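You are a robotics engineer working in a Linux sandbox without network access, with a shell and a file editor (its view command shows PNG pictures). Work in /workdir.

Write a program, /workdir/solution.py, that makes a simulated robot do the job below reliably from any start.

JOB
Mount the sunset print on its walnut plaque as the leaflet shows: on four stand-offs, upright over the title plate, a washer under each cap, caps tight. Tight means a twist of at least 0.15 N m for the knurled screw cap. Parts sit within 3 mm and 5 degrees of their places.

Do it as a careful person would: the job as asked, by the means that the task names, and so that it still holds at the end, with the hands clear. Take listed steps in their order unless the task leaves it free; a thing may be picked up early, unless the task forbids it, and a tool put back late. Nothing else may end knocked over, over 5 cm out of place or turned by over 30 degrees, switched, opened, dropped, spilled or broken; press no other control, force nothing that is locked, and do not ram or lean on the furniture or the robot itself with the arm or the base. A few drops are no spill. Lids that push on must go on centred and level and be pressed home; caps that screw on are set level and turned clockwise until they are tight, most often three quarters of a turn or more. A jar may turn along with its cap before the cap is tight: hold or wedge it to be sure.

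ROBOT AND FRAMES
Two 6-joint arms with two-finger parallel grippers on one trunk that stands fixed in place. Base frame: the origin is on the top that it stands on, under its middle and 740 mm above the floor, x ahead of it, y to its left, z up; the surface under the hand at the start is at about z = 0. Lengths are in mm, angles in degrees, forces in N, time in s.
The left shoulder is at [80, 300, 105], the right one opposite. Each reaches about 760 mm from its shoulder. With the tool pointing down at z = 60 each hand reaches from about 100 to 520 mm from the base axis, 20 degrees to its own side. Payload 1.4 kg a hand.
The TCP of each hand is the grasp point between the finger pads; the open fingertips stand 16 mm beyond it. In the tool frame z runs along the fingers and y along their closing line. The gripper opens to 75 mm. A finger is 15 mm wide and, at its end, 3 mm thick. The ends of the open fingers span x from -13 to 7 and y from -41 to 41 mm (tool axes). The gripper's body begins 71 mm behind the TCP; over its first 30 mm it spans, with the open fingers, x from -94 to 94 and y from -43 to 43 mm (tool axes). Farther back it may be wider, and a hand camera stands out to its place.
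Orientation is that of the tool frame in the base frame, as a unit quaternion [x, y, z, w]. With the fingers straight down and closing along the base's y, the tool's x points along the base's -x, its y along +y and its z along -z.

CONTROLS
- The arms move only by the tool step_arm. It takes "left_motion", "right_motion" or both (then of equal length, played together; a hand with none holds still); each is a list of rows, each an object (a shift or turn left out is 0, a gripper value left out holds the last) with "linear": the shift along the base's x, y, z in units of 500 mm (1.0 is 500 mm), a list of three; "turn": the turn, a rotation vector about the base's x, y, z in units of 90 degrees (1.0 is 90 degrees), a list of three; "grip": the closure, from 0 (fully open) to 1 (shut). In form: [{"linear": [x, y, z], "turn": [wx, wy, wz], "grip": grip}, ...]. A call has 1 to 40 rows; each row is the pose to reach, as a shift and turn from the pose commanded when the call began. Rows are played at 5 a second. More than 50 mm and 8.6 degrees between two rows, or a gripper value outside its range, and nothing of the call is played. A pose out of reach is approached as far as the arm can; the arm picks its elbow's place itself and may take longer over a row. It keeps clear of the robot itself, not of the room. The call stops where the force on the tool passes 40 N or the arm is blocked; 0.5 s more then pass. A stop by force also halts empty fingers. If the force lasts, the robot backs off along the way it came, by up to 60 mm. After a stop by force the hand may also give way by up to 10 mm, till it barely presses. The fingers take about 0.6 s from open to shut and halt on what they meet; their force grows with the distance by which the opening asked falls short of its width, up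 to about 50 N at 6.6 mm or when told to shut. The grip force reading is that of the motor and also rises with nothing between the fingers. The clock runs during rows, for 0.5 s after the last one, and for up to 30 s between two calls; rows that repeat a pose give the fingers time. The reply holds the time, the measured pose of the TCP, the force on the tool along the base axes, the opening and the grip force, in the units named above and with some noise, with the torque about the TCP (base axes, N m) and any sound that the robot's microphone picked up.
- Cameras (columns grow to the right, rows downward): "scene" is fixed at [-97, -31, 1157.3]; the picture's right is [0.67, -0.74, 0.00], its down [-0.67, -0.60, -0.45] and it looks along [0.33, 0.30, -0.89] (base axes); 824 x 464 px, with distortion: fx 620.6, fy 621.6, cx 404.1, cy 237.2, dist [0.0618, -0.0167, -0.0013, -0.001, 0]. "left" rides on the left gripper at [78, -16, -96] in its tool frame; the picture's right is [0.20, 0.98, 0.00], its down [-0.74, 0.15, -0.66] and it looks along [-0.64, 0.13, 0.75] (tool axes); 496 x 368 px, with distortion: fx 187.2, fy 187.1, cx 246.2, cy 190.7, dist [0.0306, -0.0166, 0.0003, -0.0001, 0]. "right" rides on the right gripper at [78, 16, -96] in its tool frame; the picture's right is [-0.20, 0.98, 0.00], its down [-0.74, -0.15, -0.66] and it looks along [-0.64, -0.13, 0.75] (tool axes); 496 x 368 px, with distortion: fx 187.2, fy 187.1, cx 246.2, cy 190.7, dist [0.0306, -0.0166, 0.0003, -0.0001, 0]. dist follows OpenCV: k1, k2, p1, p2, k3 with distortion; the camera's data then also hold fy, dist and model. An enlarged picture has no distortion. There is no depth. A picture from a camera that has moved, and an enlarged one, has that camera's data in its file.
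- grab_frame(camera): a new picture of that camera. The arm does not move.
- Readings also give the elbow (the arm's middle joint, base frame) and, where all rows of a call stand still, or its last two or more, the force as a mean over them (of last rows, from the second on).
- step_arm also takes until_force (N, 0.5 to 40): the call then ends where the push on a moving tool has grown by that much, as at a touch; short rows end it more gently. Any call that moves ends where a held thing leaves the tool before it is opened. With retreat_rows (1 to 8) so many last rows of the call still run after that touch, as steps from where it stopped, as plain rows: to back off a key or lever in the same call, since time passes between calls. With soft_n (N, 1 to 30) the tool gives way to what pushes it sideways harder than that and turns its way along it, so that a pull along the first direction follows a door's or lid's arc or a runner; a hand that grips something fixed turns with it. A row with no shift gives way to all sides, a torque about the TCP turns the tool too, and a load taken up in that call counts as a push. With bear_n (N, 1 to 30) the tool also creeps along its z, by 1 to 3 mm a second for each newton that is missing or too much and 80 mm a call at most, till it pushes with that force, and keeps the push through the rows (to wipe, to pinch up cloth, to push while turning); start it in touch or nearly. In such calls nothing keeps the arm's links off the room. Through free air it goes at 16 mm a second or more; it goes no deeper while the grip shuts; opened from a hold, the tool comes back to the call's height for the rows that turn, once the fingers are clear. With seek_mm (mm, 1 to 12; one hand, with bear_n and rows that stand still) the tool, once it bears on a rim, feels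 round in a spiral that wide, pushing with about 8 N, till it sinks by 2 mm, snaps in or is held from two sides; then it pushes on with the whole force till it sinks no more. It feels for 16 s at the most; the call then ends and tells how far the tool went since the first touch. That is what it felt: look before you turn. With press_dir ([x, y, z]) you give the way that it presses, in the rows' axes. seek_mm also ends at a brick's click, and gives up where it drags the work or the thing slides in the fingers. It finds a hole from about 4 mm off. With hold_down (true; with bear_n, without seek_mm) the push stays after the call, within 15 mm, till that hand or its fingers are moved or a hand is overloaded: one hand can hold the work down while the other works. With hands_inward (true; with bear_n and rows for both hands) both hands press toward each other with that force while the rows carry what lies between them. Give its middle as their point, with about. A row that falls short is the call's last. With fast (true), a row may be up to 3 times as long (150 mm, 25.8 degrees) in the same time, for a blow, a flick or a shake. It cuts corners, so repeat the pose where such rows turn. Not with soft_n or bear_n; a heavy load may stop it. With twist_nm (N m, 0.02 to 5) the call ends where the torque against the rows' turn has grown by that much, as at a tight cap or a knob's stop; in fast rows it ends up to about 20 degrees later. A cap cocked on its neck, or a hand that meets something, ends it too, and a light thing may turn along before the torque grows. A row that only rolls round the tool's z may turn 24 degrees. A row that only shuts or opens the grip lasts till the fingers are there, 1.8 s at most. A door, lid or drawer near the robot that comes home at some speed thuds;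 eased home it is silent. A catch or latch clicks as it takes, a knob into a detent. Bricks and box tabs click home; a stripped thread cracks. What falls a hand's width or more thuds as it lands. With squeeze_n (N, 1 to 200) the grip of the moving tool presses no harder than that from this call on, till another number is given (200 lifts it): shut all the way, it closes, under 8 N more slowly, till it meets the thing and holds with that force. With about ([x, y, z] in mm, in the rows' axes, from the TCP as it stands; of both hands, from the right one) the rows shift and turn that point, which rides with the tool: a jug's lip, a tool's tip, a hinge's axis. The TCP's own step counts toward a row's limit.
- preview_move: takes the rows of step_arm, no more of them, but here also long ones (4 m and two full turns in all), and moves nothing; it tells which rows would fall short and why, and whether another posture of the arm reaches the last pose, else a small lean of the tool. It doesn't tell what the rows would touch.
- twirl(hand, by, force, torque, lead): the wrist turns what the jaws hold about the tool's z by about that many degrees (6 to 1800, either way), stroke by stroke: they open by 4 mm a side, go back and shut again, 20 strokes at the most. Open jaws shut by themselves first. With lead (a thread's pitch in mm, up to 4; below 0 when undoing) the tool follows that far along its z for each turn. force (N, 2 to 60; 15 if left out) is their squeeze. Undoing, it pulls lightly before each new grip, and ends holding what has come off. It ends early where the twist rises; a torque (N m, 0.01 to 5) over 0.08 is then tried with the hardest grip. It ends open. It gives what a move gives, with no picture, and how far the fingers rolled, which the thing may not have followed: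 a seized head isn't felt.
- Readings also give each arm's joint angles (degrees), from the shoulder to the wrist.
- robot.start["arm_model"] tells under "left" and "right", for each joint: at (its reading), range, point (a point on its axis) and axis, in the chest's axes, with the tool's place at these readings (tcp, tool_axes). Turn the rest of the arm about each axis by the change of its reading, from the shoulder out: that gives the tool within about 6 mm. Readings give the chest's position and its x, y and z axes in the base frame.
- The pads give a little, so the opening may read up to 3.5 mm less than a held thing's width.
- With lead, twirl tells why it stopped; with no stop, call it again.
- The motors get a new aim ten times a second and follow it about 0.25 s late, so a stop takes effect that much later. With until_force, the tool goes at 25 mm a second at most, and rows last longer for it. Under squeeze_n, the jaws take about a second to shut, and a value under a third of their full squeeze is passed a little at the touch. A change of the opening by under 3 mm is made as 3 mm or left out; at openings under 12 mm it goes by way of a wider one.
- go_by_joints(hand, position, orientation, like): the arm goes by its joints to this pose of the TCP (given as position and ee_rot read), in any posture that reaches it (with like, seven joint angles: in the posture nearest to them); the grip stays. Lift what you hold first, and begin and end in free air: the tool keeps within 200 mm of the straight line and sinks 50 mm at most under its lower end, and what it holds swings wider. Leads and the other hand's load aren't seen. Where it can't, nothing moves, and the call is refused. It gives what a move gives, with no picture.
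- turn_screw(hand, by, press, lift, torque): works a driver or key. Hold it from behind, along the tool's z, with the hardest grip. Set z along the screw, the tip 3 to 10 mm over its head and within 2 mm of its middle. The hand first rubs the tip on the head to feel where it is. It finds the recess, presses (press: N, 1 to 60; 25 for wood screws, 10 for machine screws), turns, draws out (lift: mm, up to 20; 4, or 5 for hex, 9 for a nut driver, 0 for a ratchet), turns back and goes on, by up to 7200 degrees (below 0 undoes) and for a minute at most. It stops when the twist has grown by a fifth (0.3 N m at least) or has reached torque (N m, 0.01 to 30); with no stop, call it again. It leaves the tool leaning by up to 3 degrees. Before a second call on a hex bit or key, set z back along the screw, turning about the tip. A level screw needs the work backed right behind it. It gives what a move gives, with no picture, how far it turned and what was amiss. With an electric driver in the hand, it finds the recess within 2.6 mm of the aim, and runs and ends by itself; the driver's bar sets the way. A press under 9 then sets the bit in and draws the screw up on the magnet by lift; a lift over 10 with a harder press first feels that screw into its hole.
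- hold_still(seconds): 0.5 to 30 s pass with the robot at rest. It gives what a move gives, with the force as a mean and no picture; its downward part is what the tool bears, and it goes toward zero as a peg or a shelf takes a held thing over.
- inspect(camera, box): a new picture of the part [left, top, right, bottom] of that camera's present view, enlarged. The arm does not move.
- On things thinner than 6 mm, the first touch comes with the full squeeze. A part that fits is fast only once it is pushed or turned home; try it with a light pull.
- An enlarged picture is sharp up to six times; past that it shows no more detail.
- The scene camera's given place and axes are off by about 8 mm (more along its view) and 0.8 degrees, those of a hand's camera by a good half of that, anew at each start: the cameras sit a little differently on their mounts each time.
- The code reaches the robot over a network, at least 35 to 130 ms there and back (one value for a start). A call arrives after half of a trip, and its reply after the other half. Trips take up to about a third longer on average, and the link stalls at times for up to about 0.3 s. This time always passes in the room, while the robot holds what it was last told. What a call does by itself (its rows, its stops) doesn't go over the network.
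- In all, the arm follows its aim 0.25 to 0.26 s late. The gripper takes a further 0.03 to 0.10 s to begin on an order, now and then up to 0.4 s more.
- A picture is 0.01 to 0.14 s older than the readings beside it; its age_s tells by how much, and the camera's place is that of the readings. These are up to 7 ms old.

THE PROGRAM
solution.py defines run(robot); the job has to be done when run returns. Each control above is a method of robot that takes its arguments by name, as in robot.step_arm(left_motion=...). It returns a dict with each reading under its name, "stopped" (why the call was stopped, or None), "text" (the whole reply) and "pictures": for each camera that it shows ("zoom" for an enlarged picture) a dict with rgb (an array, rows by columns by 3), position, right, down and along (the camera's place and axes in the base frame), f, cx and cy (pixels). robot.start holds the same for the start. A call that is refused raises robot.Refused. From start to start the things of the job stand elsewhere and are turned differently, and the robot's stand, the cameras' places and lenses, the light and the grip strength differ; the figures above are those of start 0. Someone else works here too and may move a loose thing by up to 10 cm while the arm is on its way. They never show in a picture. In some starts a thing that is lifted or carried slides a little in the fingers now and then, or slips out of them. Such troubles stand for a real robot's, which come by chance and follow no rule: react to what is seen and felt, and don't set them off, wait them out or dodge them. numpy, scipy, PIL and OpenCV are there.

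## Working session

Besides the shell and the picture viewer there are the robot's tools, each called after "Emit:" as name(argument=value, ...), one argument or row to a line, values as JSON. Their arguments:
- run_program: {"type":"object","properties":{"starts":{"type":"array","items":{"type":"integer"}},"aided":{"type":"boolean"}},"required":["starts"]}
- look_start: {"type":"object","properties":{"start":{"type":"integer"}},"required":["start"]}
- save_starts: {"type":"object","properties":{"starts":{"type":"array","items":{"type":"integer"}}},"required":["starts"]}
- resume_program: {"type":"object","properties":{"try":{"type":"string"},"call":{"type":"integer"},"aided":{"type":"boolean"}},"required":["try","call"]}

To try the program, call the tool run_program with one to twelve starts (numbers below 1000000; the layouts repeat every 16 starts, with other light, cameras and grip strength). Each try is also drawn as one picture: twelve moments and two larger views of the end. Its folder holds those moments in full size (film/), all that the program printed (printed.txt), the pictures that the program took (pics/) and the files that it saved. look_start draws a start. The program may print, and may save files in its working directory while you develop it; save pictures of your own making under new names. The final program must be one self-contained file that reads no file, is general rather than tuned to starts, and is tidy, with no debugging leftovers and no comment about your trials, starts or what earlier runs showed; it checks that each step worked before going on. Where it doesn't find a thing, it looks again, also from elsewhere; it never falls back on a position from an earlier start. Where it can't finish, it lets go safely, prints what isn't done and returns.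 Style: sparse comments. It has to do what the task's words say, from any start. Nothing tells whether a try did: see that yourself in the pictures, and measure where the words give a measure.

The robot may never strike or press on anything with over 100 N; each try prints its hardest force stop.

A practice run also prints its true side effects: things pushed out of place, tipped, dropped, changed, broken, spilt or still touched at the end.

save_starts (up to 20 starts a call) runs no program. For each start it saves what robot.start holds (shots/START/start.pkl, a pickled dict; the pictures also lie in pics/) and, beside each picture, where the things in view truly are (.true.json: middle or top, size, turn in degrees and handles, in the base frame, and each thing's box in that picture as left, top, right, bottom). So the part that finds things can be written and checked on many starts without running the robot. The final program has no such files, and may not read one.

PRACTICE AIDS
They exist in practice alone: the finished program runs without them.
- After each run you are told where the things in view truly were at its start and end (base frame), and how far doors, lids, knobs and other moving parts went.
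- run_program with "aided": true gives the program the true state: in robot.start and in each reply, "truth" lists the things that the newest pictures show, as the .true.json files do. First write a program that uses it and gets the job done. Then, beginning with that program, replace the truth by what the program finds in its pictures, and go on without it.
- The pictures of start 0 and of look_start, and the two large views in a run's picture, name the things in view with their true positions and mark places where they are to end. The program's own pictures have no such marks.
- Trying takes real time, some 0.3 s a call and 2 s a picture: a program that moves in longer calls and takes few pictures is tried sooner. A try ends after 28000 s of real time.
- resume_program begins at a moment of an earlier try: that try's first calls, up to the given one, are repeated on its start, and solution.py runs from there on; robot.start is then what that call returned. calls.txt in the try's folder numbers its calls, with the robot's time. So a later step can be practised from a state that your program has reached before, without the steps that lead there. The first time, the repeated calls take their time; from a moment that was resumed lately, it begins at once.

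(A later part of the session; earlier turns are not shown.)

```bash
cd /workdir; for s in 33 40 46; do echo "#### $s"; sed -n '/== Mounting/,$p' runs/025_start$s/dbg.txt | cut -c1-200 | head -50; done
```

```text
#### 33
== Mounting call 134 cpu 19 real 4.7
print plan ('l', 1, 0, 15, 1) 4.5
  print seen [None, (np.float64(0.86), 79)] [-0.15  0.23  0.    0.    0.    0.01]
  shut 0.6 58/45 [-0.13 -1.53 -1.32  1.38  0.71 -0.51] [ 0.8  0.1 -2.3]
  onward inf 3.1 3.1 (('r', 2, 20, 0, 1), array([400.,   0., 210.]), -128)
SETBACK there is no place to look from ['step', 'hand_over', 'measure', 'regard']
  onward inf 3.5 3.5 (('r', 2, -20, -15, 1), array([400.,   0., 210.]), -120)
SETBACK there is no place to look from ['step', 'hand_over', 'measure', 'regard']
  onward inf 4.0 4.0 (('r', 2, 0, -15, 1), array([400.,   0., 210.]), -120)
SETBACK there is no place to look from ['step', 'hand_over', 'measure', 'regard']
  onward inf 4.7 4.7 (('r', 2, -20, 0, -1), array([400.,   0., 210.]), -158)
SETBACK there is no place to look from ['step', 'hand_over', 'measure', 'regard']
  onward inf 4.9 4.9 (('r', 2, 20, -15, 1), array([400.,   0., 210.]), -150)
SETBACK there is no place to look from ['step', 'hand_over', 'measure', 'regard']
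  onward inf 6.5 6.5 (('r', 2, 0, 0, 1), array([400.,   0., 210.]), -128)
SETBACK there is no place to look from ['step', 'hand_over', 'measure', 'regard']
  onward inf 6.6 6.6 (('r', 2, -20, 0, 1), array([400.,   0., 210.]), -128)
SETBACK there is no place to look from ['step', 'hand_over', 'measure', 'regard']
  onward inf 6.6 6.6 (('r', 2, 0, 15, 1), array([400.,   0., 210.]), -135)
SETBACK there is no place to look from ['step', 'hand_over', 'measure', 'regard']
  onward inf 6.6 6.6 (('r', 2, 20, 15, 1), array([400.,   0., 210.]), -135)
SETBACK there is no place to look from ['step', 'hand_over', 'measure', 'regard']
  onward inf 6.6 6.6 (('r', 2, -20, 15, 1), array([400.,   0., 210.]), -135)
SETBACK there is no place to look from ['step', 'hand_over', 'measure', 'regard']
  onward inf 6.9 6.9 (('r', 2, 0, 30, 1), array([400.,   0., 210.]), -158)
SETBACK there is no place to look from ['step', 'hand_over', 'measure', 'regard']
Not done: the print, the washers, the caps (there is no place to look from).
END 166 6.9 min cpu 39
#### 40
== Mounting call 131 cpu 16 real 4.1
print plan ('l', 1, 0, 30, 1) 6.5
  print seen [(np.float64(0.99), 94), (np.float64(0.87), 87)] [-1.15  0.08  0.    0.    0.    0.12]
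  shut 0.6 57/41 [-0.36 -0.51 -0.36  1.29  2.38  0.1 ] [-0.5 -0.6 -0.4]
  onward inf 2.4 2.4 (('r', 2, 0, 15, 1), array([400.,   0., 210.]), -142)
SETBACK there is no place to look from ['step', 'hand_over', 'measure', 'regard']
  onward inf 2.4 2.4 (('r', 2, 20, 15, 1), array([400.,   0., 210.]), -172)
SETBACK there is no place to look from ['step', 'hand_over', 'measure', 'regard']
  onward inf 3.3 3.3 (('r', 2, 0, 0, 1), array([400.,   0., 210.]), -165)
SETBACK there is no place to look from ['step', 'hand_over', 'measure', 'regard']
  onward inf 3.6 3.6 (('r', 2, -20, 0, 1), array([400.,   0., 210.]), -135)
SETBACK there is no place to look from ['step', 'hand_over', 'measure', 'regard']
  onward inf 4.1 4.1 (('r', 2, -20, 30, -1), array([400.,   0., 210.]), -180)
SETBACK there is no place to look from ['step', 'hand_over', 'measure', 'regard']
  onward inf 4.2 4.2 (('r', 2, 0, 30, -1), array([400.,   0., 210.]), -165)
SETBACK there is no place to look from ['step', 'hand_over', 'measure', 'regard']
  onward inf 4.3 4.3 (('r', 2, -20, 15, -1), array([400.,   0., 210.]), -158)
SETBACK there is no place to look from ['step', 'hand_over', 'measure', 'regard']
  onward inf 4.8 4.8 (('r', 2, 20, 0, 1), array([400.,   0., 210.]), -165)
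SETBACK there is no place to look from ['step', 'hand_over', 'measure', 'regard']
  onward inf 5.3 5.3 (('r', 2, 0, 45, -1), array([400.,   0., 210.]), -172)
SETBACK there is no place to look from ['step', 'hand_over', 'measure', 'regard']
  onward inf 6.0 6.0 (('r', 2, -20, 15, 1), array([400.,   0., 210.]), -142)
SETBACK there is no place to look from ['step', 'hand_over', 'measure', 'regard']
  onward inf 6.2 6.2 (('r', 2, 0, 30, 1), array([400.,   0., 210.]), -150)
SETBACK there is no place to look from ['step', 'hand_over', 'measure', 'regard']
Not done: the print, the washers, the caps (there is no place to look from).
END 167 6.6 min cpu 35
#### 46
== Mounting call 134 cpu 18 real 4.2
print plan ('l', 2, 0, -15, 1) 7.2
  print seen [(np.float64(0.8), 49), (np.float64(0.98), 128)] [0.01 0.03 0.   0.   0.   0.01]
  shut 0.3 51/38 [ 0.34 -0.55 -0.19  0.36 -0.48  0.09] [-0.4 -0.5 -1. ]
  onward 2.7 5.0 2.7 None
SETBACK there is no place to look from ['step', 'lay', 'measure', 'regard']
  onward 4.7 5.3 4.7 None
SETBACK there is no place to look from ['step', 'lay', 'measure', 'regard']
  onward 6.7 5.3 5.3 (('r', 3, 0, 0, 1), array([460.,   0., 210.]), 143)
SETBACK there is no place to look from ['step', 'hand_over', 'measure', 'regard']
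  onward 8.7 5.4 5.4 (('r', 3, 0, 15, 1), array([400.,   0., 210.]), 135)
SETBACK there is no place to look from ['step', 'hand_over', 'measure', 'regard']
  onward 10.7 5.4 5.4 (('r', 3, 0, -15, 1), array([400.,   0., 210.]), 135)
SETBACK there is no place to look from ['step', 'hand_over', 'measure', 'regard']
  onward 12.7 5.5 5.5 (('r', 3, -28, 0, 1), array([460.,   0., 210.]), 143)
SETBACK there is no place to look from ['step', 'hand_over', 'measure', 'regard']
  onward 14.7 5.5 5.5 (('r', 3, 28, 0, 1), array([460.,   0., 210.]), 143)
SETBACK there is no place to look from ['step', 'hand_over', 'measure', 'regard']
  onward 16.7 5.5 5.5 (('r', 3, -28, 15, 1), array([400.,   0., 210.]), 135)
SETBACK there is no place to look from ['step', 'hand_over', 'measure', 'regard']
  onward 18.7 5.5 5.5 (('r', 3, -28, -15, 1), array([400.,   0., 210.]), 135)
SETBACK there is no place to look from ['step', 'hand_over', 'measure', 'regard']
  onward 20.7 5.5 5.5 (('r', 3, 28, 15, 1), array([400.,   0., 210.]), 135)
SETBACK there is no place to look from ['step', 'hand_over', 'measure', 'regard']
  onward 22.7 5.6 5.6 (('r', 3, 28, -15, 1), array([400.,   0., 210.]), 135)
SETBACK there is no place to look from ['step', 'hand_over', 'measure', 'regard']
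Not done: the print, the washers, the caps (there is no place to look from).
END 169 6.3 min cpu 28
```

```bash
cd /workdir && cat src/kin.py src/room.py
```

```text
import contextlib
import copy
import functools
import itertools
import math
import numpy as np
import cv2
from scipy import ndimage
from scipy.spatial import ConvexHull
from scipy.spatial.transform import Rotation as Rot

UP = np.array([0., 0., 1.])


def vec(*a):
    return np.array(a, float)


def unit(v):
    return v / np.linalg.norm(v, axis=-1, keepdims=True)


def wrap(a):
    return (a + 180.) % 360. - 180.


def rotv(v):
    return Rot.from_rotvec(np.radians(v)).as_matrix()


def logr(R):
    return np.degrees(Rot.from_matrix(R).as_rotvec())


def rx(a):
    c, s = math.cos(math.radians(a)), math.sin(math.radians(a))
    return np.array([[1, 0, 0], [0, c, -s], [0, s, c]])


def ry(a):
    c, s = math.cos(math.radians(a)), math.sin(math.radians(a))
    return np.array([[c, 0, s], [0, 1, 0], [-s, 0, c]])


def rz(a):
    c, s = math.cos(math.radians(a)), math.sin(math.radians(a))
    return np.array([[c, -s, 0], [s, c, 0], [0, 0, 1]])


def pose(R=np.eye(3), p=(0, 0, 0)):
    T = np.eye(4)
    T[:3, :3], T[:3, 3] = R, p
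    return T


def inv(T):
    return pose(T[:3, :3].T, -T[:3, :3].T @ T[:3, 3])


def app(T, P):
    return np.asarray(P, float) @ T[:3, :3].T + T[:3, 3]


def shifted(T, d):
    return pose(T[:3, :3], T[:3, 3] + d)


def heading(v):
    return math.degrees(math.atan2(v[1], v[0]))


def down(yaw, lean=0.):
    """Fingers down, the camera looking toward yaw; lean swings the fingertips that way."""
    return rz(yaw) @ ry(180. - lean)


class Chain:
    """Kinematics of one arm. Angles: base, shoulder, elbow, wrist pitch, wrist yaw, roll."""
    SHOULDER, UPPER, FORE, DROP, WRIST = 20., 264., 245., 60., 74.
    HAND = vec(-44., 0., -166.3)

    def __init__(self, side, model, chest_z):
        self.sign = 1. if side == 'right' else -1.
        self.base = vec(*model['point'][0][:2], chest_z)
        lim = np.array([self.angles(r) for r in np.array(model['range']).T])
        self.lo, self.hi = lim.min(0), lim.max(0)

    def angles(self, j):
        return vec(self.sign * j[0], j[1], j[3], j[4], self.sign * (90. - j[5]), self.sign * j[6])

    def frames(self, q):
        R = rz(q[0])
        out = [pose(R, self.base)]
        for step, turn in (((self.SHOULDER, 0, 0), ry(q[1])), ((0, 0, self.UPPER), ry(q[2] - 90.)),
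                           ((self.FORE, 0, self.DROP), ry(q[3])), ((self.WRIST, 0, 0), rz(q[4])),
                           ((0, 0, 0), rx(q[5]))):
            out.append(out[-1] @ pose(turn, step))
        return out + [out[-1] @ pose(ry(90.)) @ pose(p=-self.HAND)]

    def fk(self, q):
        return self.frames(q)[-1]

    def ik(self, T):
        w = app(T, self.HAND) - self.base
        a1 = heading(w)
        M = rz(-a1) @ T[:3, :3] @ ry(-90.)
        a5 = math.degrees(math.asin(np.clip(M[1, 0], -1, 1)))
        pitch = math.degrees(math.atan2(-M[2, 0], M[0, 0]))
        a6 = math.degrees(math.atan2(-M[1, 2], M[1, 1]))
        r = math.hypot(w[0], w[1]) - self.SHOULDER - self.WRIST * math.cos(math.radians(pitch))
        h = w[2] + self.WRIST * math.sin(math.radians(pitch))
        d, fore = math.hypot(r, h), math.hypot(self.FORE, self.DROP)
        if not abs(self.UPPER - fore) + 1 < d < self.UPPER + fore - .01:
            return None
        a2 = math.degrees(math.atan2(r, h) - math.acos((self.UPPER ** 2 + d * d - fore ** 2) / (2 * self.UPPER * d)))
        bend = 180. - math.degrees(math.acos((self.UPPER ** 2 + fore ** 2 - d * d) / (2 * self.UPPER * fore)))
        a3 = bend + math.degrees(math.atan2(self.DROP, self.FORE))
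        return vec(a1, a2, a3, wrap(pitch - a2 - a3 + 90.), a5, a6)

    def room(self, q):
        """Degrees left to the nearest joint limit or to the stretched elbow."""
        if q is None:
            return -99.
        return min((q - self.lo).min(), (self.hi - q).min(), (q[2] - 22.) / 2)


FIST = vec((-5., 0., -5., 35.), (-40., 0., -70., 72.), (-44., 0., -150., 45.), (70., 0., -108., 40.))


@functools.cache
def hand_points(sign, width):
    """Balls (x, y, z, radius) that stand for the camera, the wrist and the hand, in the tool frame."""
    side = 16. * sign
    out = [(76, side, -114, 18), (80, side, -100, 16), (-44, 0, -125, 35), (-44, 0, -166, 36)]
    out += [(x, side * (x + 20) / 100, -122, 9) for x in (5, 25, 45)]
    out += [(x, y, z, 14) for x in (-79, -56, -33, -10) for y in (-31, 0, 31) for z in (-80, -92)]
    for z, far, thick in ((16, -5, 2.5), (8, -14.5, 3), (0, -20, 4.2), (-15, -30, 6.5), (-30, -40, 12), (-45, -50, 18),
                          (-62, -62, 26)):
        out += [(x, s * (width / 2 + y), z, 0) for x in np.linspace(far, 7 - .06 * z, 3 if z > -20 else 5)
                for y in (0, thick) for s in (-1, 1)]
    return vec(*out)


@functools.cache
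def hand_faces(width):
    return [ConvexHull(hull).equations for hull in hand_hulls(width)]


def arm_points(arm, path, width, hold=None):
    """For each of these joint angles: balls on the hand and forearm, how far the hand is from its own arm, the tool's pose."""
    hand, errors = hand_points(arm.chain.sign, round(width)), arm.belief.x[arm.at]
    if hold:
        hand = np.r_[hand, np.pad(hold.points(), ((0, 0), (0, 1)))]
    F = np.array([arm.chain.frames(q + errors[3:9]) for q in path])
    F[..., :3, 3] += errors[:3]
    P = hand[:, :3] @ F[:, 6, :3, :3].transpose(0, 2, 1) + F[:, 6, None, :3, 3]
    base, shoulder, elbow, wrist = np.moveaxis(F[:, :4, None, :3, 3], 1, 0)

    def off(P, a, b):
        s = np.clip(((P - a) * (b - a)).sum(-1) / ((b - a) ** 2).sum(-1), 0, 1)
        return np.linalg.norm(P - a - s[..., None] * (b - a), axis=-1)

    own = np.minimum(off(P, shoulder, elbow) - 47, off(P, base - 105 * UP, base - 30 * UP) - 45) - hand[:, 3]
    own = np.minimum(own.min(1), off(P[:, :2], wrist, elbow + 60 * F[:, 2, None, :3, 2]).min(1) - 52)
    P = np.concatenate([P, wrist + (elbow - wrist) * np.linspace(0, .75, 4)[:, None]], 1)
    return np.dstack([P, np.broadcast_to(np.r_[hand[:, 3], 44, 38, 38, 38], P.shape[:2])]), own, F[:, 6]


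def arm_balls(arm, q, hold=None):
    """A few balls round the forearm, the hand and what it holds."""
    balls = np.r_[FIST, np.pad(hold.points(), ((0, 0), (0, 1)), constant_values=10.)] if hold else FIST
    return np.r_[arm_points(arm, [q], arm.width)[0][0, -4:], np.c_[app(arm.tool(q), balls[:, :3]), balls[:, 3]]]


def arm_hulls(arm, q, width):
    """Convex sets of points round the links, the hand and the camera."""
    errors, tool = arm.belief.x[arm.at], arm.tool(q)
    joints = [F[:3, 3] + errors[:3] for F in arm.chain.frames(q + errors[3:9])]
    wrist, lens = app(tool, (-44., 0., -120.)), (tool @ arm.lens())[:3, 3]
    links = [(joints[0] - 80 * UP, joints[1], 48), (*joints[1:3], 48), (*joints[2:4], 46), (joints[3], joints[4], 42),
             (joints[4], wrist, 36), (wrist, lens, 12), (lens, lens, 24)]
    ball = unit(vec(*(d for d in itertools.product((-1, 0, 1), repeat=3) if any(d))))
    return [app(tool, hull) for hull in hand_hulls(width)] + [np.r_[a + r * ball, b + r * ball] for a, b, r in links]


class Room:
    """What the arms must keep clear of."""
    TRUNK, CLUTTER = (0., 0., 48., 900.), 32.

    def __init__(self):
        self.grid, self.explained = Map(8), False
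        self.blocks, self.posts, self.balls = [], [], []

    def chart(self, views):
        """Where the top is bare, where things stand on it, and where it ends at the wall and the leaflets."""
        grid, bare = self.grid, 0
        for view in views:
            view.source.place(view)
            c, weight = grid.seen(view, 0.)
            bare = bare + np.array([weight * is_table(c), weight])
        x, y = grid.xy[..., 0], grid.xy[..., 1]
        bare = ndimage.binary_opening((bare[0] > .3 * bare[1]) & (bare[1] > .002), np.ones((2, 2)))
        self.wall = y[0][bare[(x[:, 0] > 80) & (x[:, 0] < 640)].sum(0) > 6].max()
        for T, size, _ in self.blocks:
            self.explained |= within(app(inv(T), np.dstack([grid.xy, 0 * x])), size, 30)
        for px, py, r, top in self.posts:
            self.explained |= np.hypot(x - px, y - py) < r + 18 + top / 3 * (top < 100)
        bare |= self.explained
        tall = ndimage.binary_opening(~bare, np.ones((9, 9)), border_value=1) & (x > 400) & (y < self.wall - 30)
        self.fronts = ndimage.minimum_filter1d(np.where(tall, x, 720.).min(0), 5)
        self.open = ndimage.distance_transform_edt(bare | ~ndimage.binary_opening(~bare, np.ones((2, 2)))) * grid.step - 8

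    def front(self, y):
        return np.interp(y, self.grid.xy[0, :, 1], self.fronts)

    def distance(self, P):
        """How far each ball is from the nearest thing; tall things count as 12 mm nearer."""
        x, y, z, r = np.moveaxis(P, -1, 0)
        d = np.minimum(self.wall - y, (self.front(y) + z / 2 - x) * .89) - 12
        d = np.minimum(d, np.maximum(self.grid.read(self.open, P), z - self.CLUTTER))
        for T, size, low in self.blocks:
            out = np.abs(app(inv(T), P[..., :3])[..., :2]) - size[:2]
            out = np.concatenate([out, np.maximum(z - size[2], low - z)[..., None]], -1)
            d = np.minimum(d, np.linalg.norm(np.maximum(out, 0), axis=-1) + np.minimum(out.max(-1), 0))
        for px, py, radius, top in [self.TRUNK, *self.posts]:
            side, over = np.hypot(x - px, y - py) - radius - 12 * (top > 100), z - top
            d = np.minimum(d, np.hypot(np.maximum(side, 0), np.maximum(over, 0)) + np.minimum(np.maximum(side, over), 0))
        for *centre, radius in self.balls:
            d = np.minimum(d, np.linalg.norm(P[..., :3] - centre, axis=-1) - radius - 12)
        return d - r

    def clearance(self, arm, path, width, hold=None):
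        """The least distance kept at each of these joint angles. Only the fingers may come down to the table."""
        P, own, tools = arm_points(arm, path, width, hold)
        d = np.minimum(self.distance(P), np.where(P[..., 3] > 0, P[..., 2] - P[..., 3], 8 * P[..., 2] + 8))
        d = np.minimum(d.min(1), own)
        pins = vec(*((x, y, top - low) for x, y, r, top in self.posts if r < 5 for low in (2, 9, 16)))
        if len(pins):
            pins = (pins - tools[:, None, :3, 3]) @ tools[:, :3, :3]
            for faces in hand_faces(round(width)) + ([ConvexHull(hold.points()).equations] if hold else []):
                d = np.minimum(d, (pins @ faces[:, :3].T + faces[:, 3]).max(2).min(1) - 3)
        return d

    def passes(self, arm, path, width, margin):
        """Whether a path in the joints keeps the margin, or near its ends what they keep."""
        dense = np.concatenate([np.linspace(a, b, int(np.abs(a - b).max() / 2) + 2) for a, b in zip(path, path[1:])])
        d = self.clearance(arm, dense, width, arm.hold)
        tips = np.array([arm.chain.fk(q)[:3, 3] for q in dense])
        need = [min(d[i], margin) - 1 + .15 * np.linalg.norm(tips - tips[i], axis=1) for i in (0, -1)]
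        return d[-1] > 0 and (d >= np.minimum(np.minimum(*need), margin)).all()

    def route(self, arm, start, goal, width, margin=12.):
        """A clear path in the joints, or None."""
        def raised(q, by):
            return [q for q in [leaning(arm, shifted(arm.tool(q), by * UP))] if q is not None]

        def tucked(q):
            return [vec(q[0], 8., 84., 78., .5 * q[4], q[5])]

        choices = [([], []), (raised(start, 45), []), ([], raised(goal, 45)), (raised(start, 45), raised(goal, 45)),
                   (raised(start, 90), raised(goal, 90))]
        choices += [(a + tucked(start), tucked(goal) + b) for a, b in choices[3:]]
        for a, b in choices:
            if self.passes(arm, [start, *a, *b, goal], width, margin):
                return [*a, *b, goal]
        path = self.explore(arm, start, goal, width, margin)
        for i in range(len(path) - 2, 0, -1):
            if self.passes(arm, [path[i - 1], path[i + 1]], width, margin):
                del path[i]
        return path[1:] or None

    def explore(self, arm, start, goal, width, margin):
        """Grows random paths from both ends till two of them meet."""
        rng, trees = np.random.default_rng(0), ([[start]], [[goal]])
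        for n in range(1200 if self.clearance(arm, [goal], width, arm.hold)[0] > 0 else 0):
            via = start + (goal - start) * rng.random(6) + rng.normal(0, 1, 6) * (20, 18, 25, 25, 30, 30) - (0, 10, 15, 0, 0, 0)
            own, other = (min(trees[(n + k) % 2], key=lambda path: np.linalg.norm(path[-1] - via)) for k in (0, 1))
            via = own[-1] + (via - own[-1]) * min(1., 45 / np.linalg.norm(via - own[-1]))
            if arm.chain.room(via) > 2 and self.clearance(arm, [via], width, arm.hold)[0] > margin + 3:
                if self.passes(arm, [own[-1], via], width, margin):
                    trees[n % 2].append(own + [via])
                    if self.passes(arm, [via, other[-1]], width, margin):
                        return (own + [via] + other[::-1])[::-1 if n % 2 else 1]
        return []


def leaning(arm, T, room=2.5):
    """Joint angles for this pose, the fingers swung outward as far as that takes."""
    across = np.cross(unit((T[:3, 3] - arm.chain.base) * [1, 1, 0]), UP)
    for lean in range(0, 49, 4):
        q = arm.solve(pose(rotv(lean * across) @ T[:3, :3], T[:3, 3]))
        if arm.chain.room(q) > room:
            return q
    return None
```

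```bash
cd /workdir && cat src/arm.py; cat dev.py
```

```text
VERBOSE = False  #D
class Setback(Exception):
    """A step went wrong in a way that another try may mend."""


class Stopped(Setback):
    """The robot ended a move early."""


def stride(A, B):
    """The size of a step between two poses in mm, a turn counted like the shift that takes as long."""
    d = gap(A, B)
    return max(np.linalg.norm(d[:3]), 5.6 * np.linalg.norm(d[3:]))


def fewest_turns(J, off):
    """Joint turns that undo an error, by the joints whose jerks disturb least."""
    J, off, best = np.r_[J, np.diag([.25] * 5 + [.08])], np.r_[off, np.zeros(6)], []
    for used in map(np.array, list(itertools.product((0, 1), repeat=6))[1:]):
        turns = -np.linalg.lstsq(J * used, off, rcond=None)[0] * used
        jerks = np.log1p((.15 * np.linalg.norm(J, axis=0)) ** 2) @ used
        best.append((jerks + 2.5 * np.sum((off + J @ turns) ** 2), np.clip(turns, -4, 4)))
    return min(best, key=lambda b: b[0])[1]


class Arm:
    """One arm. Joint angles are as read; poses are true ones, as far as the belief knows the arm's errors."""
    SOFT, FRICTION = vec(.7, .7, .7, 3., 3., 3.), vec(.45, .2, .2, .55, .55, .75)
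    LOCAL = np.r_[[1.2] * 3, [.3] * 3]

    def __init__(self, robot, side, belief):
        self.robot, self.side, self.belief = robot, side, belief
        self.chain = Chain(side, robot.start['arm_model'][side], robot.start['chest position'][2])
        self.trim, self.kick, self.gain, self.hold = np.zeros((2, 6)), np.zeros((2, 6)), np.ones(3), None
        # base shift, joint offsets, camera shift and turn, backlash, what remains near the present posture
        self.at = belief.add(np.r_[np.zeros(15), [.1] * 6, np.zeros(6)],
                             np.r_[[25.] * 3, 1., 1., 1., 4., 3., 3., [6.] * 3, [.5] * 3, [.05] * 6, self.LOCAL])
        self.aim = self.q = self.angles(robot.start)
        self.note(robot.start)
        home = self.chain.fk(self.q)
        self.mount = inv(home) @ View(robot.start['pictures'][side]).T
        belief.learn(lambda x: gap(self.tool(x=x), home)[:3], self.at, doubt(4., 0.)[:3, :3])
        self.wide = self.make_view(robot.start['pictures'][side])

    def angles(self, reply):
        """The joint angles, refined by the position, which is read more finely."""
        q = self.chain.angles(reply[self.side + '_joint angles'])
        p = self.chain.fk(q)[:3, 3]
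        J = np.stack([(self.chain.fk(q + d * 1e-3)[:3, 3] - p) * 1e3 for d in np.eye(6)], 1)
        return q + np.linalg.solve(J.T @ J + 9 * np.eye(6), J.T @ (reply[self.side + '_position'] - p))

    def note(self, reply):
        q = self.angles(reply)
        self.belief.fade(self.at[21:], .985 * self.near(q), self.LOCAL)
        self.q, self.joints = q, list(reply[self.side + '_joint angles'])
        self.width, self.squeeze = reply[self.side + '_width'], reply[self.side + '_grip_force']
        self.force, self.torque = vec(*reply[self.side + '_wrist_force']), vec(*reply[self.side + '_ft_torque'])
        low, high = self.lags(q)
        self.slack = np.clip(1.3 * (2 * (self.aim - q) - low - high) / (high - low), -1, 1)

    def near(self, q):
        return math.exp(-(np.abs(q - self.q).max() / 50) ** 2)

    def lags(self, q):
        """By how much the joints trail their aims on their ways down and up, from weight and friction."""
        F = np.array(self.chain.frames(q))
        axes = F[range(6), :3, (2, 1, 1, 1, 2, 0)]

        def torque(p, weight, joints=6):
            return weight / 1000 * np.cross(axes, p - F[:6, :3, 3])[:, 2] * (np.arange(6) < joints)

        own = torque(F[2, :3, 3], 8.8, 2) + torque(F[3, :3, 3], 7.4, 3) + torque(app(F[6], (-30., 0., -105.)), 9.8)
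        load = torque(app(F[6], self.hold.held()[:3, 3]), self.hold.weight) if self.hold else 0.
        friction = self.FRICTION + .25 * self.SOFT * np.abs(own + load)
        return self.SOFT * (load + .06 * own) + np.outer((-1, 1), friction) + self.trim

    def tool(self, q=None, slack=0., x=None, local=1.):
        e = (self.belief.x if x is None else x)[self.at]
        if q is None:
            q, slack = self.q, self.slack
        return moved(shifted(self.chain.fk(q + e[3:9] - e[15:21] * slack), e[:3]), local * e[21:])

    def pose(self, x=None):
        return self.tool(x=x)

    def lens(self, x=None):
        """The camera's pose in the tool frame."""
        return moved(self.mount, (self.belief.x if x is None else x)[self.at][9:15])

    def solve(self, T):
        e = self.belief.x[self.at]
        q = self.chain.ik(shifted(moved(T, -e[21:]), -e[:3]))
        return None if q is None else q - e[3:9]

    def make_view(self, pic):
        view = View(pic, self.gain)
        view.source, view.q, view.slack, view.width = self, self.q, self.slack, self.width
        self.gain = view.gain
        self.place(view)
        return view.covered(self.hulls() + self.load())

    def hulls(self):
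        return [app(self.tool(), hull) for hull in hand_hulls(self.width)]

    def load(self):
        return [app(self.tool(), self.hold.points())] if self.hold else []

    def camera(self, view, x=None):
        return self.tool(view.q, view.slack, x, self.near(view.q)) @ self.lens(x)

    def shake(self, view):
        """How far (mm, degrees) the camera may have been from there."""
        return self.LOCAL * math.sqrt(1.02 - self.near(view.q) ** 2)

    def place(self, view):
        view.T = self.camera(view)

    def find_fingers(self, views):
        """Learns from the fingers' outline where the camera sits on the hand."""
        bare = [v.bare() for v in views]
        for v in bare:
            v.T = self.mount
        along = self.mount[:3, 2]
        fit = max((track(bare, finger_model, np.eye(4), doubt(6., .3), (14, 8, 4, 2, 2), pose(p=d * along))
                   for d in (-7, 0, 7)), key=Fit.hits)
        tip = vec(3., 0., 12.)
        seen = app(inv(self.mount) @ fit.T, tip)
        if fit.share() > .55 and fit.spread(tip) < 1.5:
            self.belief.learn(lambda x: app(self.lens(x), seen) - tip, self.at, np.eye(3) * .7 ** 2)

    def call(self, name, **args):
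        reply = getattr(self.robot, name)(**args)
        self.note(reply)
        return reply

    def play(self, aims, grip=None, **options):
        """Plays joint aims as rows."""
        fk, rows, last = self.chain.fk, [], self.aim
        for aim in aims:
            aim = np.clip(aim, self.chain.lo + .1, self.chain.hi - .1)
            n = int(stride(fk(aim), fk(last)) / (138 if options.get('fast') else 46)) + 1
            rows += [last + (aim - last) * (i + 1) / n for i in range(n)]
            last = aim
        for i in range(0, len(rows), 40):
            part = rows[i:i + 40]
            steps = [gap(fk(aim), fk(self.aim)) for aim in part]
            motion = [{'linear': (d[:3] / 500).tolist(), 'turn': (d[3:] / 90).tolist()} for d in steps]
            if grip is not None:
                motion = [dict(row, grip=1 - grip / 75) for row in motion]
            self.aim = part[-1]
            reply = self.call('step_arm', **{self.side + '_motion': motion}, **options)
            if reply['stopped']:
                self.aim = self.q
                raise Stopped(reply['stopped'])
            if 'out of reach' in reply['text']:
                short = np.abs(self.aim - self.q).max()
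                self.settle()
                if short > 8:
                    raise Setback('a pose is out of reach')

    def settle(self):
        """Makes the commanded pose, from which rows count, the present one."""
        q = self.q
        T = self.chain.fk(q)
        with contextlib.suppress(self.robot.Refused):
            reply = self.robot.go_by_joints(hand=self.side, position=T[:3, 3].tolist(), like=self.joints,
                                            orientation=Rot.from_matrix(T[:3, :3]).as_quat().tolist())
            self.aim = q
            self.note(reply)

    def follow(self, path, pace=34., **options):
        """Goes through these joint angles, aiming ahead by what friction holds back."""
        if any(q is None for q in path):
            raise Setback('a pose is out of reach')
        points = np.array([self.q, *path])
        tools = [self.chain.fk(q) for q in points]
        lengths = [max(stride(a, b), 4 * np.abs(p - q).max(), 1e-3)
                   for a, b, p, q in zip(tools, tools[1:], points, points[1:])]
        marks = np.r_[0, np.cumsum(lengths)]
        left, stops = min(1.5, pace), [marks[-1]]
        while stops[0] > 1.3 * left:
            stops.insert(0, stops[0] - left)
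            left = min(3 * left, pace)
        stops = np.union1d(stops, [m for m, d in zip(marks[1:], lengths) if d > 20])
        last, aims = self.q, []
        low, high = self.lags(last)
        side = (self.aim - last - low) / (high - low)
        for s in stops:
            q = vec(*(np.interp(s, marks, column) for column in points.T))
            side = np.where((np.ptp(points, axis=0) > .15) & (q != last), q > last, np.clip(side, 0, 1))
            low, high = self.lags(q)
            aims.append(q + low + side * (high - low))
            last = q
        self.play(aims + aims[-1:], **options)
        for j in np.nonzero((np.abs(points[-1] - points[-2]) > 1.5) & (np.abs(self.q - last) < .7) & (self.hold is None))[0]:
            self.trim[int(side[j]), j] += .1 * (last - self.q)[j]

    def straight(self, T, start=None):
        """Joint angles along a straight line to this pose, or None."""
        start = self.tool() if start is None else start
        n = int(stride(T, start) / 12) + 1
        path = [self.solve(moved(start, gap(T, start) * (i + 1) / n)) for i in range(n)]
        return None if min(map(self.chain.room, path)) < -1.5 else path

    def slide(self, T, pace=12., within=None):
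        """Goes straight to a pose, and corrects until it is within so many mm."""
        path = self.straight(T)
        if path is None:
            raise Setback('a pose is out of reach')
        self.follow(path, pace)
        self.kick = np.zeros((2, 6))
        for _ in range(5 * (within is not None)):
            turns = path[-1] - self.q
            if np.linalg.norm(gap(T, self.tool())[:3]) < within or np.abs(turns).max() < .2:
                break
            self.adjust(turns * (np.abs(turns) >= .2))

    def rise(self, height, pace=12.):
        """Goes straight up as far as it can, swinging the fingers outward where the wrist needs that."""
        path = [leaning(self, shifted(self.tool(), h * UP), 0.) for h in np.arange(height, 0., -9.)[::-1]]
        if path := list(itertools.takewhile(lambda q: q is not None, path)):
            self.follow(path, pace)

    def jog(self, *goals):
        """Turns some joints a little, step after step; the others are left to their friction."""
        aims, q = [self.aim], self.q
        for goal in goals:
            low, high = self.lags(goal) + self.kick
            aim = np.where(goal == q, aims[-1], goal + np.where(goal > q, high, low))
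            # with the wrist nearly folded, a sudden step would upset its other joints
            rows = 1 + int(np.abs(aim - aims[-1]).max() * min(6., abs(math.tan(math.radians(q[4])))) / 2)
            aims, q = [*aims, *np.linspace(aims[-1], aim, rows + 1)[1:], aim, aim], goal
        self.play(aims[1:])

    def adjust(self, turns, back=np.zeros(6)):
        """Turns joints, some after a step back, and learns by how much they fall short."""
        goal = self.q + turns
        self.jog(*[self.q + back] * int(back.any()), goal)
        for j in np.nonzero(turns)[0]:
            side = int(turns[j] > back[j])
            self.kick[side, j] = np.clip(self.kick[side, j] + .45 * (goal - self.q)[j], -1, 1)

    def misses(self, points, goals, turns=0.):
        """By how much (x, y) points of the tool would miss their goals if the shoulder alone took them down, and their heights."""
        at, on = (app(self.tool(self.q + turns + d, self.slack), points) for d in (0., .01 * np.eye(6)[1]))
        off, way = at - goals, on - at
        return off - way * off[:, 2:] / way[:, 2:] * (1, 1, 0)

    def line_up(self, points, goals, height, within, over=2.5):
        """Brings points of the tool over their goals. Joints move in jerks, so as few as will do are tried until it fits."""
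        scale = vec(within, within, over)
        for n in range(30):
            off = self.misses(points, goals)
            left = (off - height * UP) / scale
            if np.linalg.norm(left, axis=1).max() < 1 + n / 30:
                return
            J = np.stack([(self.misses(points, goals, .01 * d) - off) * 100 for d in np.eye(6)], -1)
            rise, J = J[:, 2].mean(0), (J / scale[:, None]).reshape(-1, 6) / math.sqrt(len(off))
            turns = fewest_turns(J, left.ravel() / math.sqrt(len(off)))
            back = np.where(np.abs(rise) > .5, np.sign(rise), -np.sign(self.slack + 1e-6))
            start = self.q  #D
            self.adjust(turns, .6 * back * (turns != 0) * (np.abs(turns) < .35))
            if VERBOSE: print('      up', n, off.round(1).tolist(), turns, self.q - start)  #D
        print('    line_up gave up', off)  #D

    def dip(self, point, z):
        """Takes a point of the tool to this height by the shoulder alone, which does not make it skid where it touches."""
        shoulder = np.eye(6)[1]
        at, on = (app(self.tool(self.q + d * shoulder, self.slack), point)[2] for d in (0., 1.))
        self.jog(self.q + shoulder * (z - at) / (on - at))

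    def grip(self, width, rows=2, **options):
        self.play([self.aim] * rows, grip=width, **options)

    def widen(self, width):
        """Opens the fingers in small steps, so that they push what they meet and do not strike it."""
        steps = np.arange(width, self.width + 3., -3.3)[::-1]
        self.call('step_arm', **{self.side + '_motion': [{'grip': 1 - w / 75} for w in (*steps, width)]})

    def picture(self, name, **args):
        """A picture taken at rest."""
        for _ in range(3):
            pic, = getattr(self.robot, name)(camera=self.side, **args)['pictures'].values()
            if stride(View(pic).T, self.chain.fk(self.q) @ self.mount) < 1.2:
                break
            self.call('hold_still', seconds=.5)
        return self.make_view(pic)

    def look(self):
        self.wide = self.picture('grab_frame')
        return self.wide

    def zoom(self, point, span):
        """An enlarged picture, span mm wide at this point."""
        return self.picture('inspect', box=self.wide.box(app(inv(self.tool() @ self.lens()), point), span))
import json,pickle,glob,os,sys,time
for f in 'kin cam edge things belief arm find parts room scene hands sheet caps'.split()+os.environ.get('MORE','').split():
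    exec(compile(open(f'/workdir/src/{f}.py').read(),f'/workdir/src/{f}.py','exec'))
from tile import tile
np.set_printoptions(precision=2,suppress=True,linewidth=170)
def loadpic(path):
    d=json.load(open(path[:-4]+'.json'));d['rgb']=cv2.imread(path)[:,:,::-1].copy();return d
def load(path): return View(loadpic(path))
def draw(v,T,model,z=2,im=None,col=(255,255,0)):
    if im is None: im=cv2.resize((v.rgb[:,:,::-1]*(.6+.4*v.open[...,None])).astype(np.uint8),None,fx=z,fy=z,interpolation=cv2.INTER_CUBIC)
    eye=app(inv(T),v.T[:3,3])
    for e in model(eye,v):
        if not len(e.P):continue
        P,_=e.seen_from(eye);px=v.pix(app(inv(v.T)@T,P))
        for p in px[v.clear(px)]: cv2.circle(im,tuple(np.round(((p+.5)*z-.5)*16).astype(int).tolist()),14,col,-1,cv2.LINE_AA,4)
    return im
class Fake: pass
def survey_data(d):
    """arms and views of a logged survey run"""
    L=pickle.load(open(d+'/log.pkl','rb'));r=Fake();r.start=dict(L[0]['out']);r.start['pictures']={c:loadpic(f'{d}/pics/000_{c}.png') for c in ('left','right')}
    B=Belief();arms={s:Arm(r,s,B) for s in ('left','right')};views={s:[arms[s].make_view(r.start['pictures'][s])] for s in arms}
    files={s:sorted(glob.glob(f'{d}/pics/*_{s}.png'))[1:] for s in arms};cmd={s:a.chain.fk(a.q) for s,a in arms.items()};truth={}
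    for e in L:
        for t in e['out'].get('truth') or []: truth[(t['name'],tuple(t['centre']))]=t
        if e['name']=='step_arm':
            for s,a in arms.items():
                if s+'_motion' in e['args']:
                    w=e['args'][s+'_motion'][-1];cmd[s]=moved(cmd[s],np.r_[vec(*w['linear'])*500,vec(*w['turn'])*90]);a.aim=a.chain.ik(cmd[s]);a.note(e['out'])
        if e['name']=='grab_frame':
            s=e['args']['camera'];p=loadpic(files[s].pop(0));a=arms[s];a.q=a.chain.ik(View(p).T@inv(a.mount));views[s].append(a.make_view(p))
    return r,B,arms,views,list(truth.values())
def unstash(k):
    v=View.__new__(View);v.__dict__.update(k['view']);v.rgb=cv2.imdecode(v.jpg,1);v.open=cv2.imdecode(v.mask,0).astype(np.float32);v.img=(v.rgb*v.gain).astype(np.float32);return v
def _set(v,d):
    v.__dict__.update(d)
    if 'img' not in d: v.img=(v.rgb*v.gain).astype(np.float32);v.open=np.unpackbits(v.open)[:v.h*v.w].reshape(v.h,v.w).astype(np.float32)
def _copy(v):
    c=View.__new__(View);c.__dict__.update(v.__dict__);return c
View.__setstate__,View.__copy__=_set,_copy
def ck(run,tag='Mounting',n=0):
    fs=sorted(glob.glob(f'/workdir/runs/{run}/ck_*_{tag}.pkl'),key=lambda f:int(f.split('ck_')[1].split('_')[0])) if isinstance(tag,str) else glob.glob(f'/workdir/runs/{run}/ck_{tag}_*.pkl')
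    path=fs[n]
    class U(pickle.Unpickler):
        def persistent_load(_,k): return Fake() if k=='robot' else cv2.imread(os.path.dirname(path)+'/'+k) if k.endswith('.png') else globals().get(k,Fake)
    return U(open(path,'rb')).load()
RUNS={0:'023_start16',2:'022_start2',3:'023_start19',4:'023_start20',5:'023_start21',6:'022_start6',7:'023_start23',8:'022_start8',9:'023_start25',11:'023_start27',12:'023_start28',14:'023_start30',15:'023_start31'}
def layout(s):
    if s in RUNS: return ck(RUNS[s])[0]
    S=ck({1:'023_start17',10:'023_start26',13:'022_start13'}[s],'Hardware',-1)[0];S.stack=[39.]*4;S.parts=[p for p in S.parts if p.kind is not BARREL];return S
```

```bash
cd /workdir && for s in 45 47 52; do echo "#### $s"; grep -nE "^==|END|SETBACK|ENOUGH|Not done|^  !|^  ~" runs/025_start$s/dbg.txt | cut -c1-170; done; sed -n '/== Mounting/,/== Hardware/p' runs/025_start47/dbg.txt | cut -c1-200
```

```text
#### 45
1:== Survey call 0 cpu 1 real 0.0
6:== Hardware call 23 cpu 7 real 0.8
90:== Mounting call 210 cpu 16 real 6.4
123:== Hardware call 258 cpu 22 real 7.9
196:== Caps call 396 cpu 31 real 12.5
239:  ! 480 step_arm stopped in row 13 (left hand): the torque grew by the amount asked; the commanded pose is now the measured one []
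285:  ! 596 step_arm stopped in row 8 (right hand): the torque grew by the amount asked; the commanded pose is now the measured one []
296:SETBACK the cap is not where it was ['step', 'pick', 'examine']
331:  ! 722 step_arm stopped in row 16 (right hand): the torque grew by the amount asked; the commanded pose is now the measured one []
373:  ! 865 step_arm stopped in row 12 (left hand): the torque grew by the amount asked; the commanded pose is now the measured one []
381:END 877 41.9 min cpu 47
#### 47
1:== Survey call 0 cpu 1 real 0.0
6:== Hardware call 23 cpu 7 real 0.9
75:== Mounting call 147 cpu 15 real 4.7
78:  ! 159 step_arm stopped in row 4 (right hand): the force on the tool passed its limit at 40 N (the readings are from after the stop); the commanded pose is now the me
79:SETBACK stopped in row 4 (right hand): the force on the tool passed its limit at 40 N (the readings are from after the stop); the commanded pose is now the measured on
117:== Hardware call 226 cpu 28 real 7.8
167:  ~ 327 heard: thud
177:SETBACK the plaque is not where it was ['step', 'seat', 'sight', 'sight']
181:SETBACK the plaque is not where it was ['step', 'seat', 'sight', 'sight']
185:SETBACK the plaque is not where it was ['step', 'seat', 'sight', 'sight']
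189:SETBACK a part cannot be grasped ['step', 'pick']
197:SETBACK the plaque is not where it was ['step', 'seat', 'sight', 'sight']
201:SETBACK the plaque is not where it was ['step', 'seat', 'sight', 'sight']
205:SETBACK the plaque is not where it was ['step', 'seat', 'sight', 'sight']
222:SETBACK the plaque is not where it was ['step', 'seat', 'thread', 'sight', 'sight']
232:SETBACK the plaque is not where it was ['step', 'seat', 'thread', 'sight', 'sight']
239:SETBACK the plaque is not where it was ['step', 'seat', 'sight', 'sight']
256:SETBACK the plaque is not where it was ['step', 'seat', 'thread', 'sight', 'sight']
257:Not done: the washers, the caps (the plaque is not where it was).
259:END 749 30.2 min cpu 106
#### 52
1:== Survey call 0 cpu 1 real 0.0
6:== Hardware call 26 cpu 7 real 0.9
67:SETBACK the plaque is not where it was ['step', 'seat', 'thread', 'sight', 'sight']
79:SETBACK the plaque is not where it was ['step', 'seat', 'thread', 'sight', 'sight']
88:SETBACK the plaque is not where it was ['step', 'seat', 'thread', 'sight', 'sight']
105:== Mounting call 250 cpu 26 real 6.7
121:== Hardware call 283 cpu 32 real 8.0
213:== Caps call 491 cpu 45 real 13.9
242:  ! 584 step_arm stopped in row 8 (right hand): the torque grew by the amount asked; the commanded pose is now the measured one []
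296:  ! 698 step_arm stopped in row 10 (right hand): the torque grew by the amount asked; the commanded pose is now the measured one []
335:  ! 801 step_arm stopped in row 13 (right hand): the torque grew by the amount asked; the commanded pose is now the measured one []
344:SETBACK a part cannot be grasped ['step', 'pick']
346:SETBACK no cap can be seen and reached ['step', 'pick']
349:SETBACK the cap is not where it was ['step', 'pick', 'examine']
351:SETBACK no cap can be seen and reached ['step', 'pick']
353:SETBACK no cap can be seen and reached ['step', 'pick']
355:SETBACK no cap can be seen and reached ['step', 'pick']
357:SETBACK no cap can be seen and reached ['step', 'pick']
359:SETBACK no cap can be seen and reached ['step', 'pick']
361:SETBACK no cap can be seen and reached ['step', 'pick']
364:SETBACK the cap is not where it was ['step', 'pick', 'examine']
366:SETBACK no cap can be seen and reached ['step', 'pick']
367:Not done: the caps (no cap can be seen and reached).
368:END 1036 42.2 min cpu 99
== Mounting call 147 cpu 15 real 4.7
print plan ('r', 2, -20, -15, 1) 5.5
  print seen [(np.float64(0.7), 81), (np.float64(0.93), 88)] [ 0.28  0.38  0.    0.    0.   -0.06]
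  ! 159 step_arm stopped in row 4 (right hand): the force on the tool passed its limit at 40 N (the readings are from after the stop); the commanded pose is now the measured one []
SETBACK stopped in row 4 (right hand): the force on the tool passed its limit at 40 N (the readings are from after the stop); the commanded pose is now the measured one ['step', 'take', 'slide', 'foll
  regard right [ 3.42  1.3  35.   80.    1.  ]
  pattern 256.0 384.0 -84.0 0.719358160997427
  regard right [ 6.83  1.7  35.   80.    1.  ]
  pattern 256.0 384.0 -84.0 0.7701165067067371
  found anew 20.0 [ 8.76 19.97  0.    0.    0.   -0.97]
  found print 0.92 298 [246.78 379.42  45.33] [ 0.01 -0.02  1.  ]
print plan ('r', 2, 0, 0, 1) 6.2
  shut 0.6 56/43 [ 0.45  2.1  -1.02  2.66 -0.54 -0.36] [-0.1 -1.4  2.7]
  onward 0.6 3.6 0.6 None
  regard left [  3.35   1.    35.   300.     0.94]
    plaque (np.float64(0.78), 53) [4.29 6.58 0.   0.   0.   0.95]
      sheet 0.96 154 [-8.9   8.03 -3.13 -1.41 -0.58 -0.08]
    sheet True [-8.92 -6.8   0.02  0.3  -1.41 -0.06]
    plaque (np.float64(0.72), 227) [0.9  2.2  0.   0.   0.   0.27]
  lay tilt 6.0 [5.58 8.57 0.   0.   0.   1.25]
  regard left [  0.76   1.   -20.   200.     0.97]
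    plaque (np.float64(1.0), 72) [-0.28 -0.02  0.    0.    0.    0.15]
      sheet 0.96 192 [ 5.58  0.08 -0.06 -0.61  0.7  -0.04]
  holes [[0.9, 5.5, -0.1], [0.9, 5.4, 1.3], [1.0, 5.4, -0.0], [1.0, 5.5, -1.4]]
  holes [[1.2, 5.3, 0.1], [1.2, 4.9, 0.2], [1.5, 4.9, -0.1], [1.5, 5.3, -0.2]] [0. 0. 0. 0.]
push (3, -0.0) left -1 0.0 [5.1 3.9]
      sheet 0.77 82 [-0.38  0.86 -2.07  0.23 -0.01  0.15]
  holes [[1.2, 5.3, 0.1], [1.2, 5.0, 0.2], [1.4, 5.0, -0.1], [1.4, 5.3, -0.2]]
      sheet 0.95 89 [-0.73 -0.21 -0.35 -0.13  0.01 -0.13]
  holes [[1.2, 5.3, 0.1], [1.2, 5.0, 0.2], [1.4, 5.0, -0.1], [1.4, 5.3, -0.2]]
      sheet 0.99 79 [-0.84  0.23  1.67  1.06  0.48  0.02]
  holes [[1.1, 5.0, 3.7], [1.1, 4.7, 0.4], [1.2, 4.7, -0.4], [1.2, 5.0, 2.9]]
  holes [[0.9, 4.9, 0.4], [0.9, 4.6, -0.0], [1.1, 4.6, -0.3], [1.1, 4.9, 0.1]] [0. 0. 0. 0.]
      sheet 0.76 64 [-4.42  0.38 -7.94  2.3   0.18  0.41]
  holes [[0.1, 0.0, -4.2], [-0.0, 1.0, -11.6], [-0.5, 1.0, -11.5], [-0.4, 0.0, -4.1]]
  holes [[0.5, -0.1, -0.5], [0.2, 0.6, -11.3], [-0.1, 0.6, -11.0], [0.2, -0.1, -0.1]] [0. 1. 1. 0.]
  pushed 4.7 at 36.4 short -0.2 [-0.31  1.48 -2.04  1.31 -1.14 -0.82]
  regard left [ -0.28   1.   -20.   200.     0.94]
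    plaque (np.float64(1.0), 203) [ 0.37 -0.    0.    0.    0.    0.06]
      sheet 0.98 195 [-1.14  1.11 -5.3  -3.7  -0.48 -0.04]
  holes [[-0.9, -0.9, -11.2], [-0.9, -0.5, -10.8], [-1.1, -0.5, -10.8], [-1.1, -0.9, -11.2]]
  holes [[-0.6, -0.7, -11.3], [-0.6, -0.3, -11.3], [-0.8, -0.3, -11.3], [-0.8, -0.7, -11.3]] [1. 1. 1. 1.]
== Hardware call 226 cpu 28 real 7.8
```

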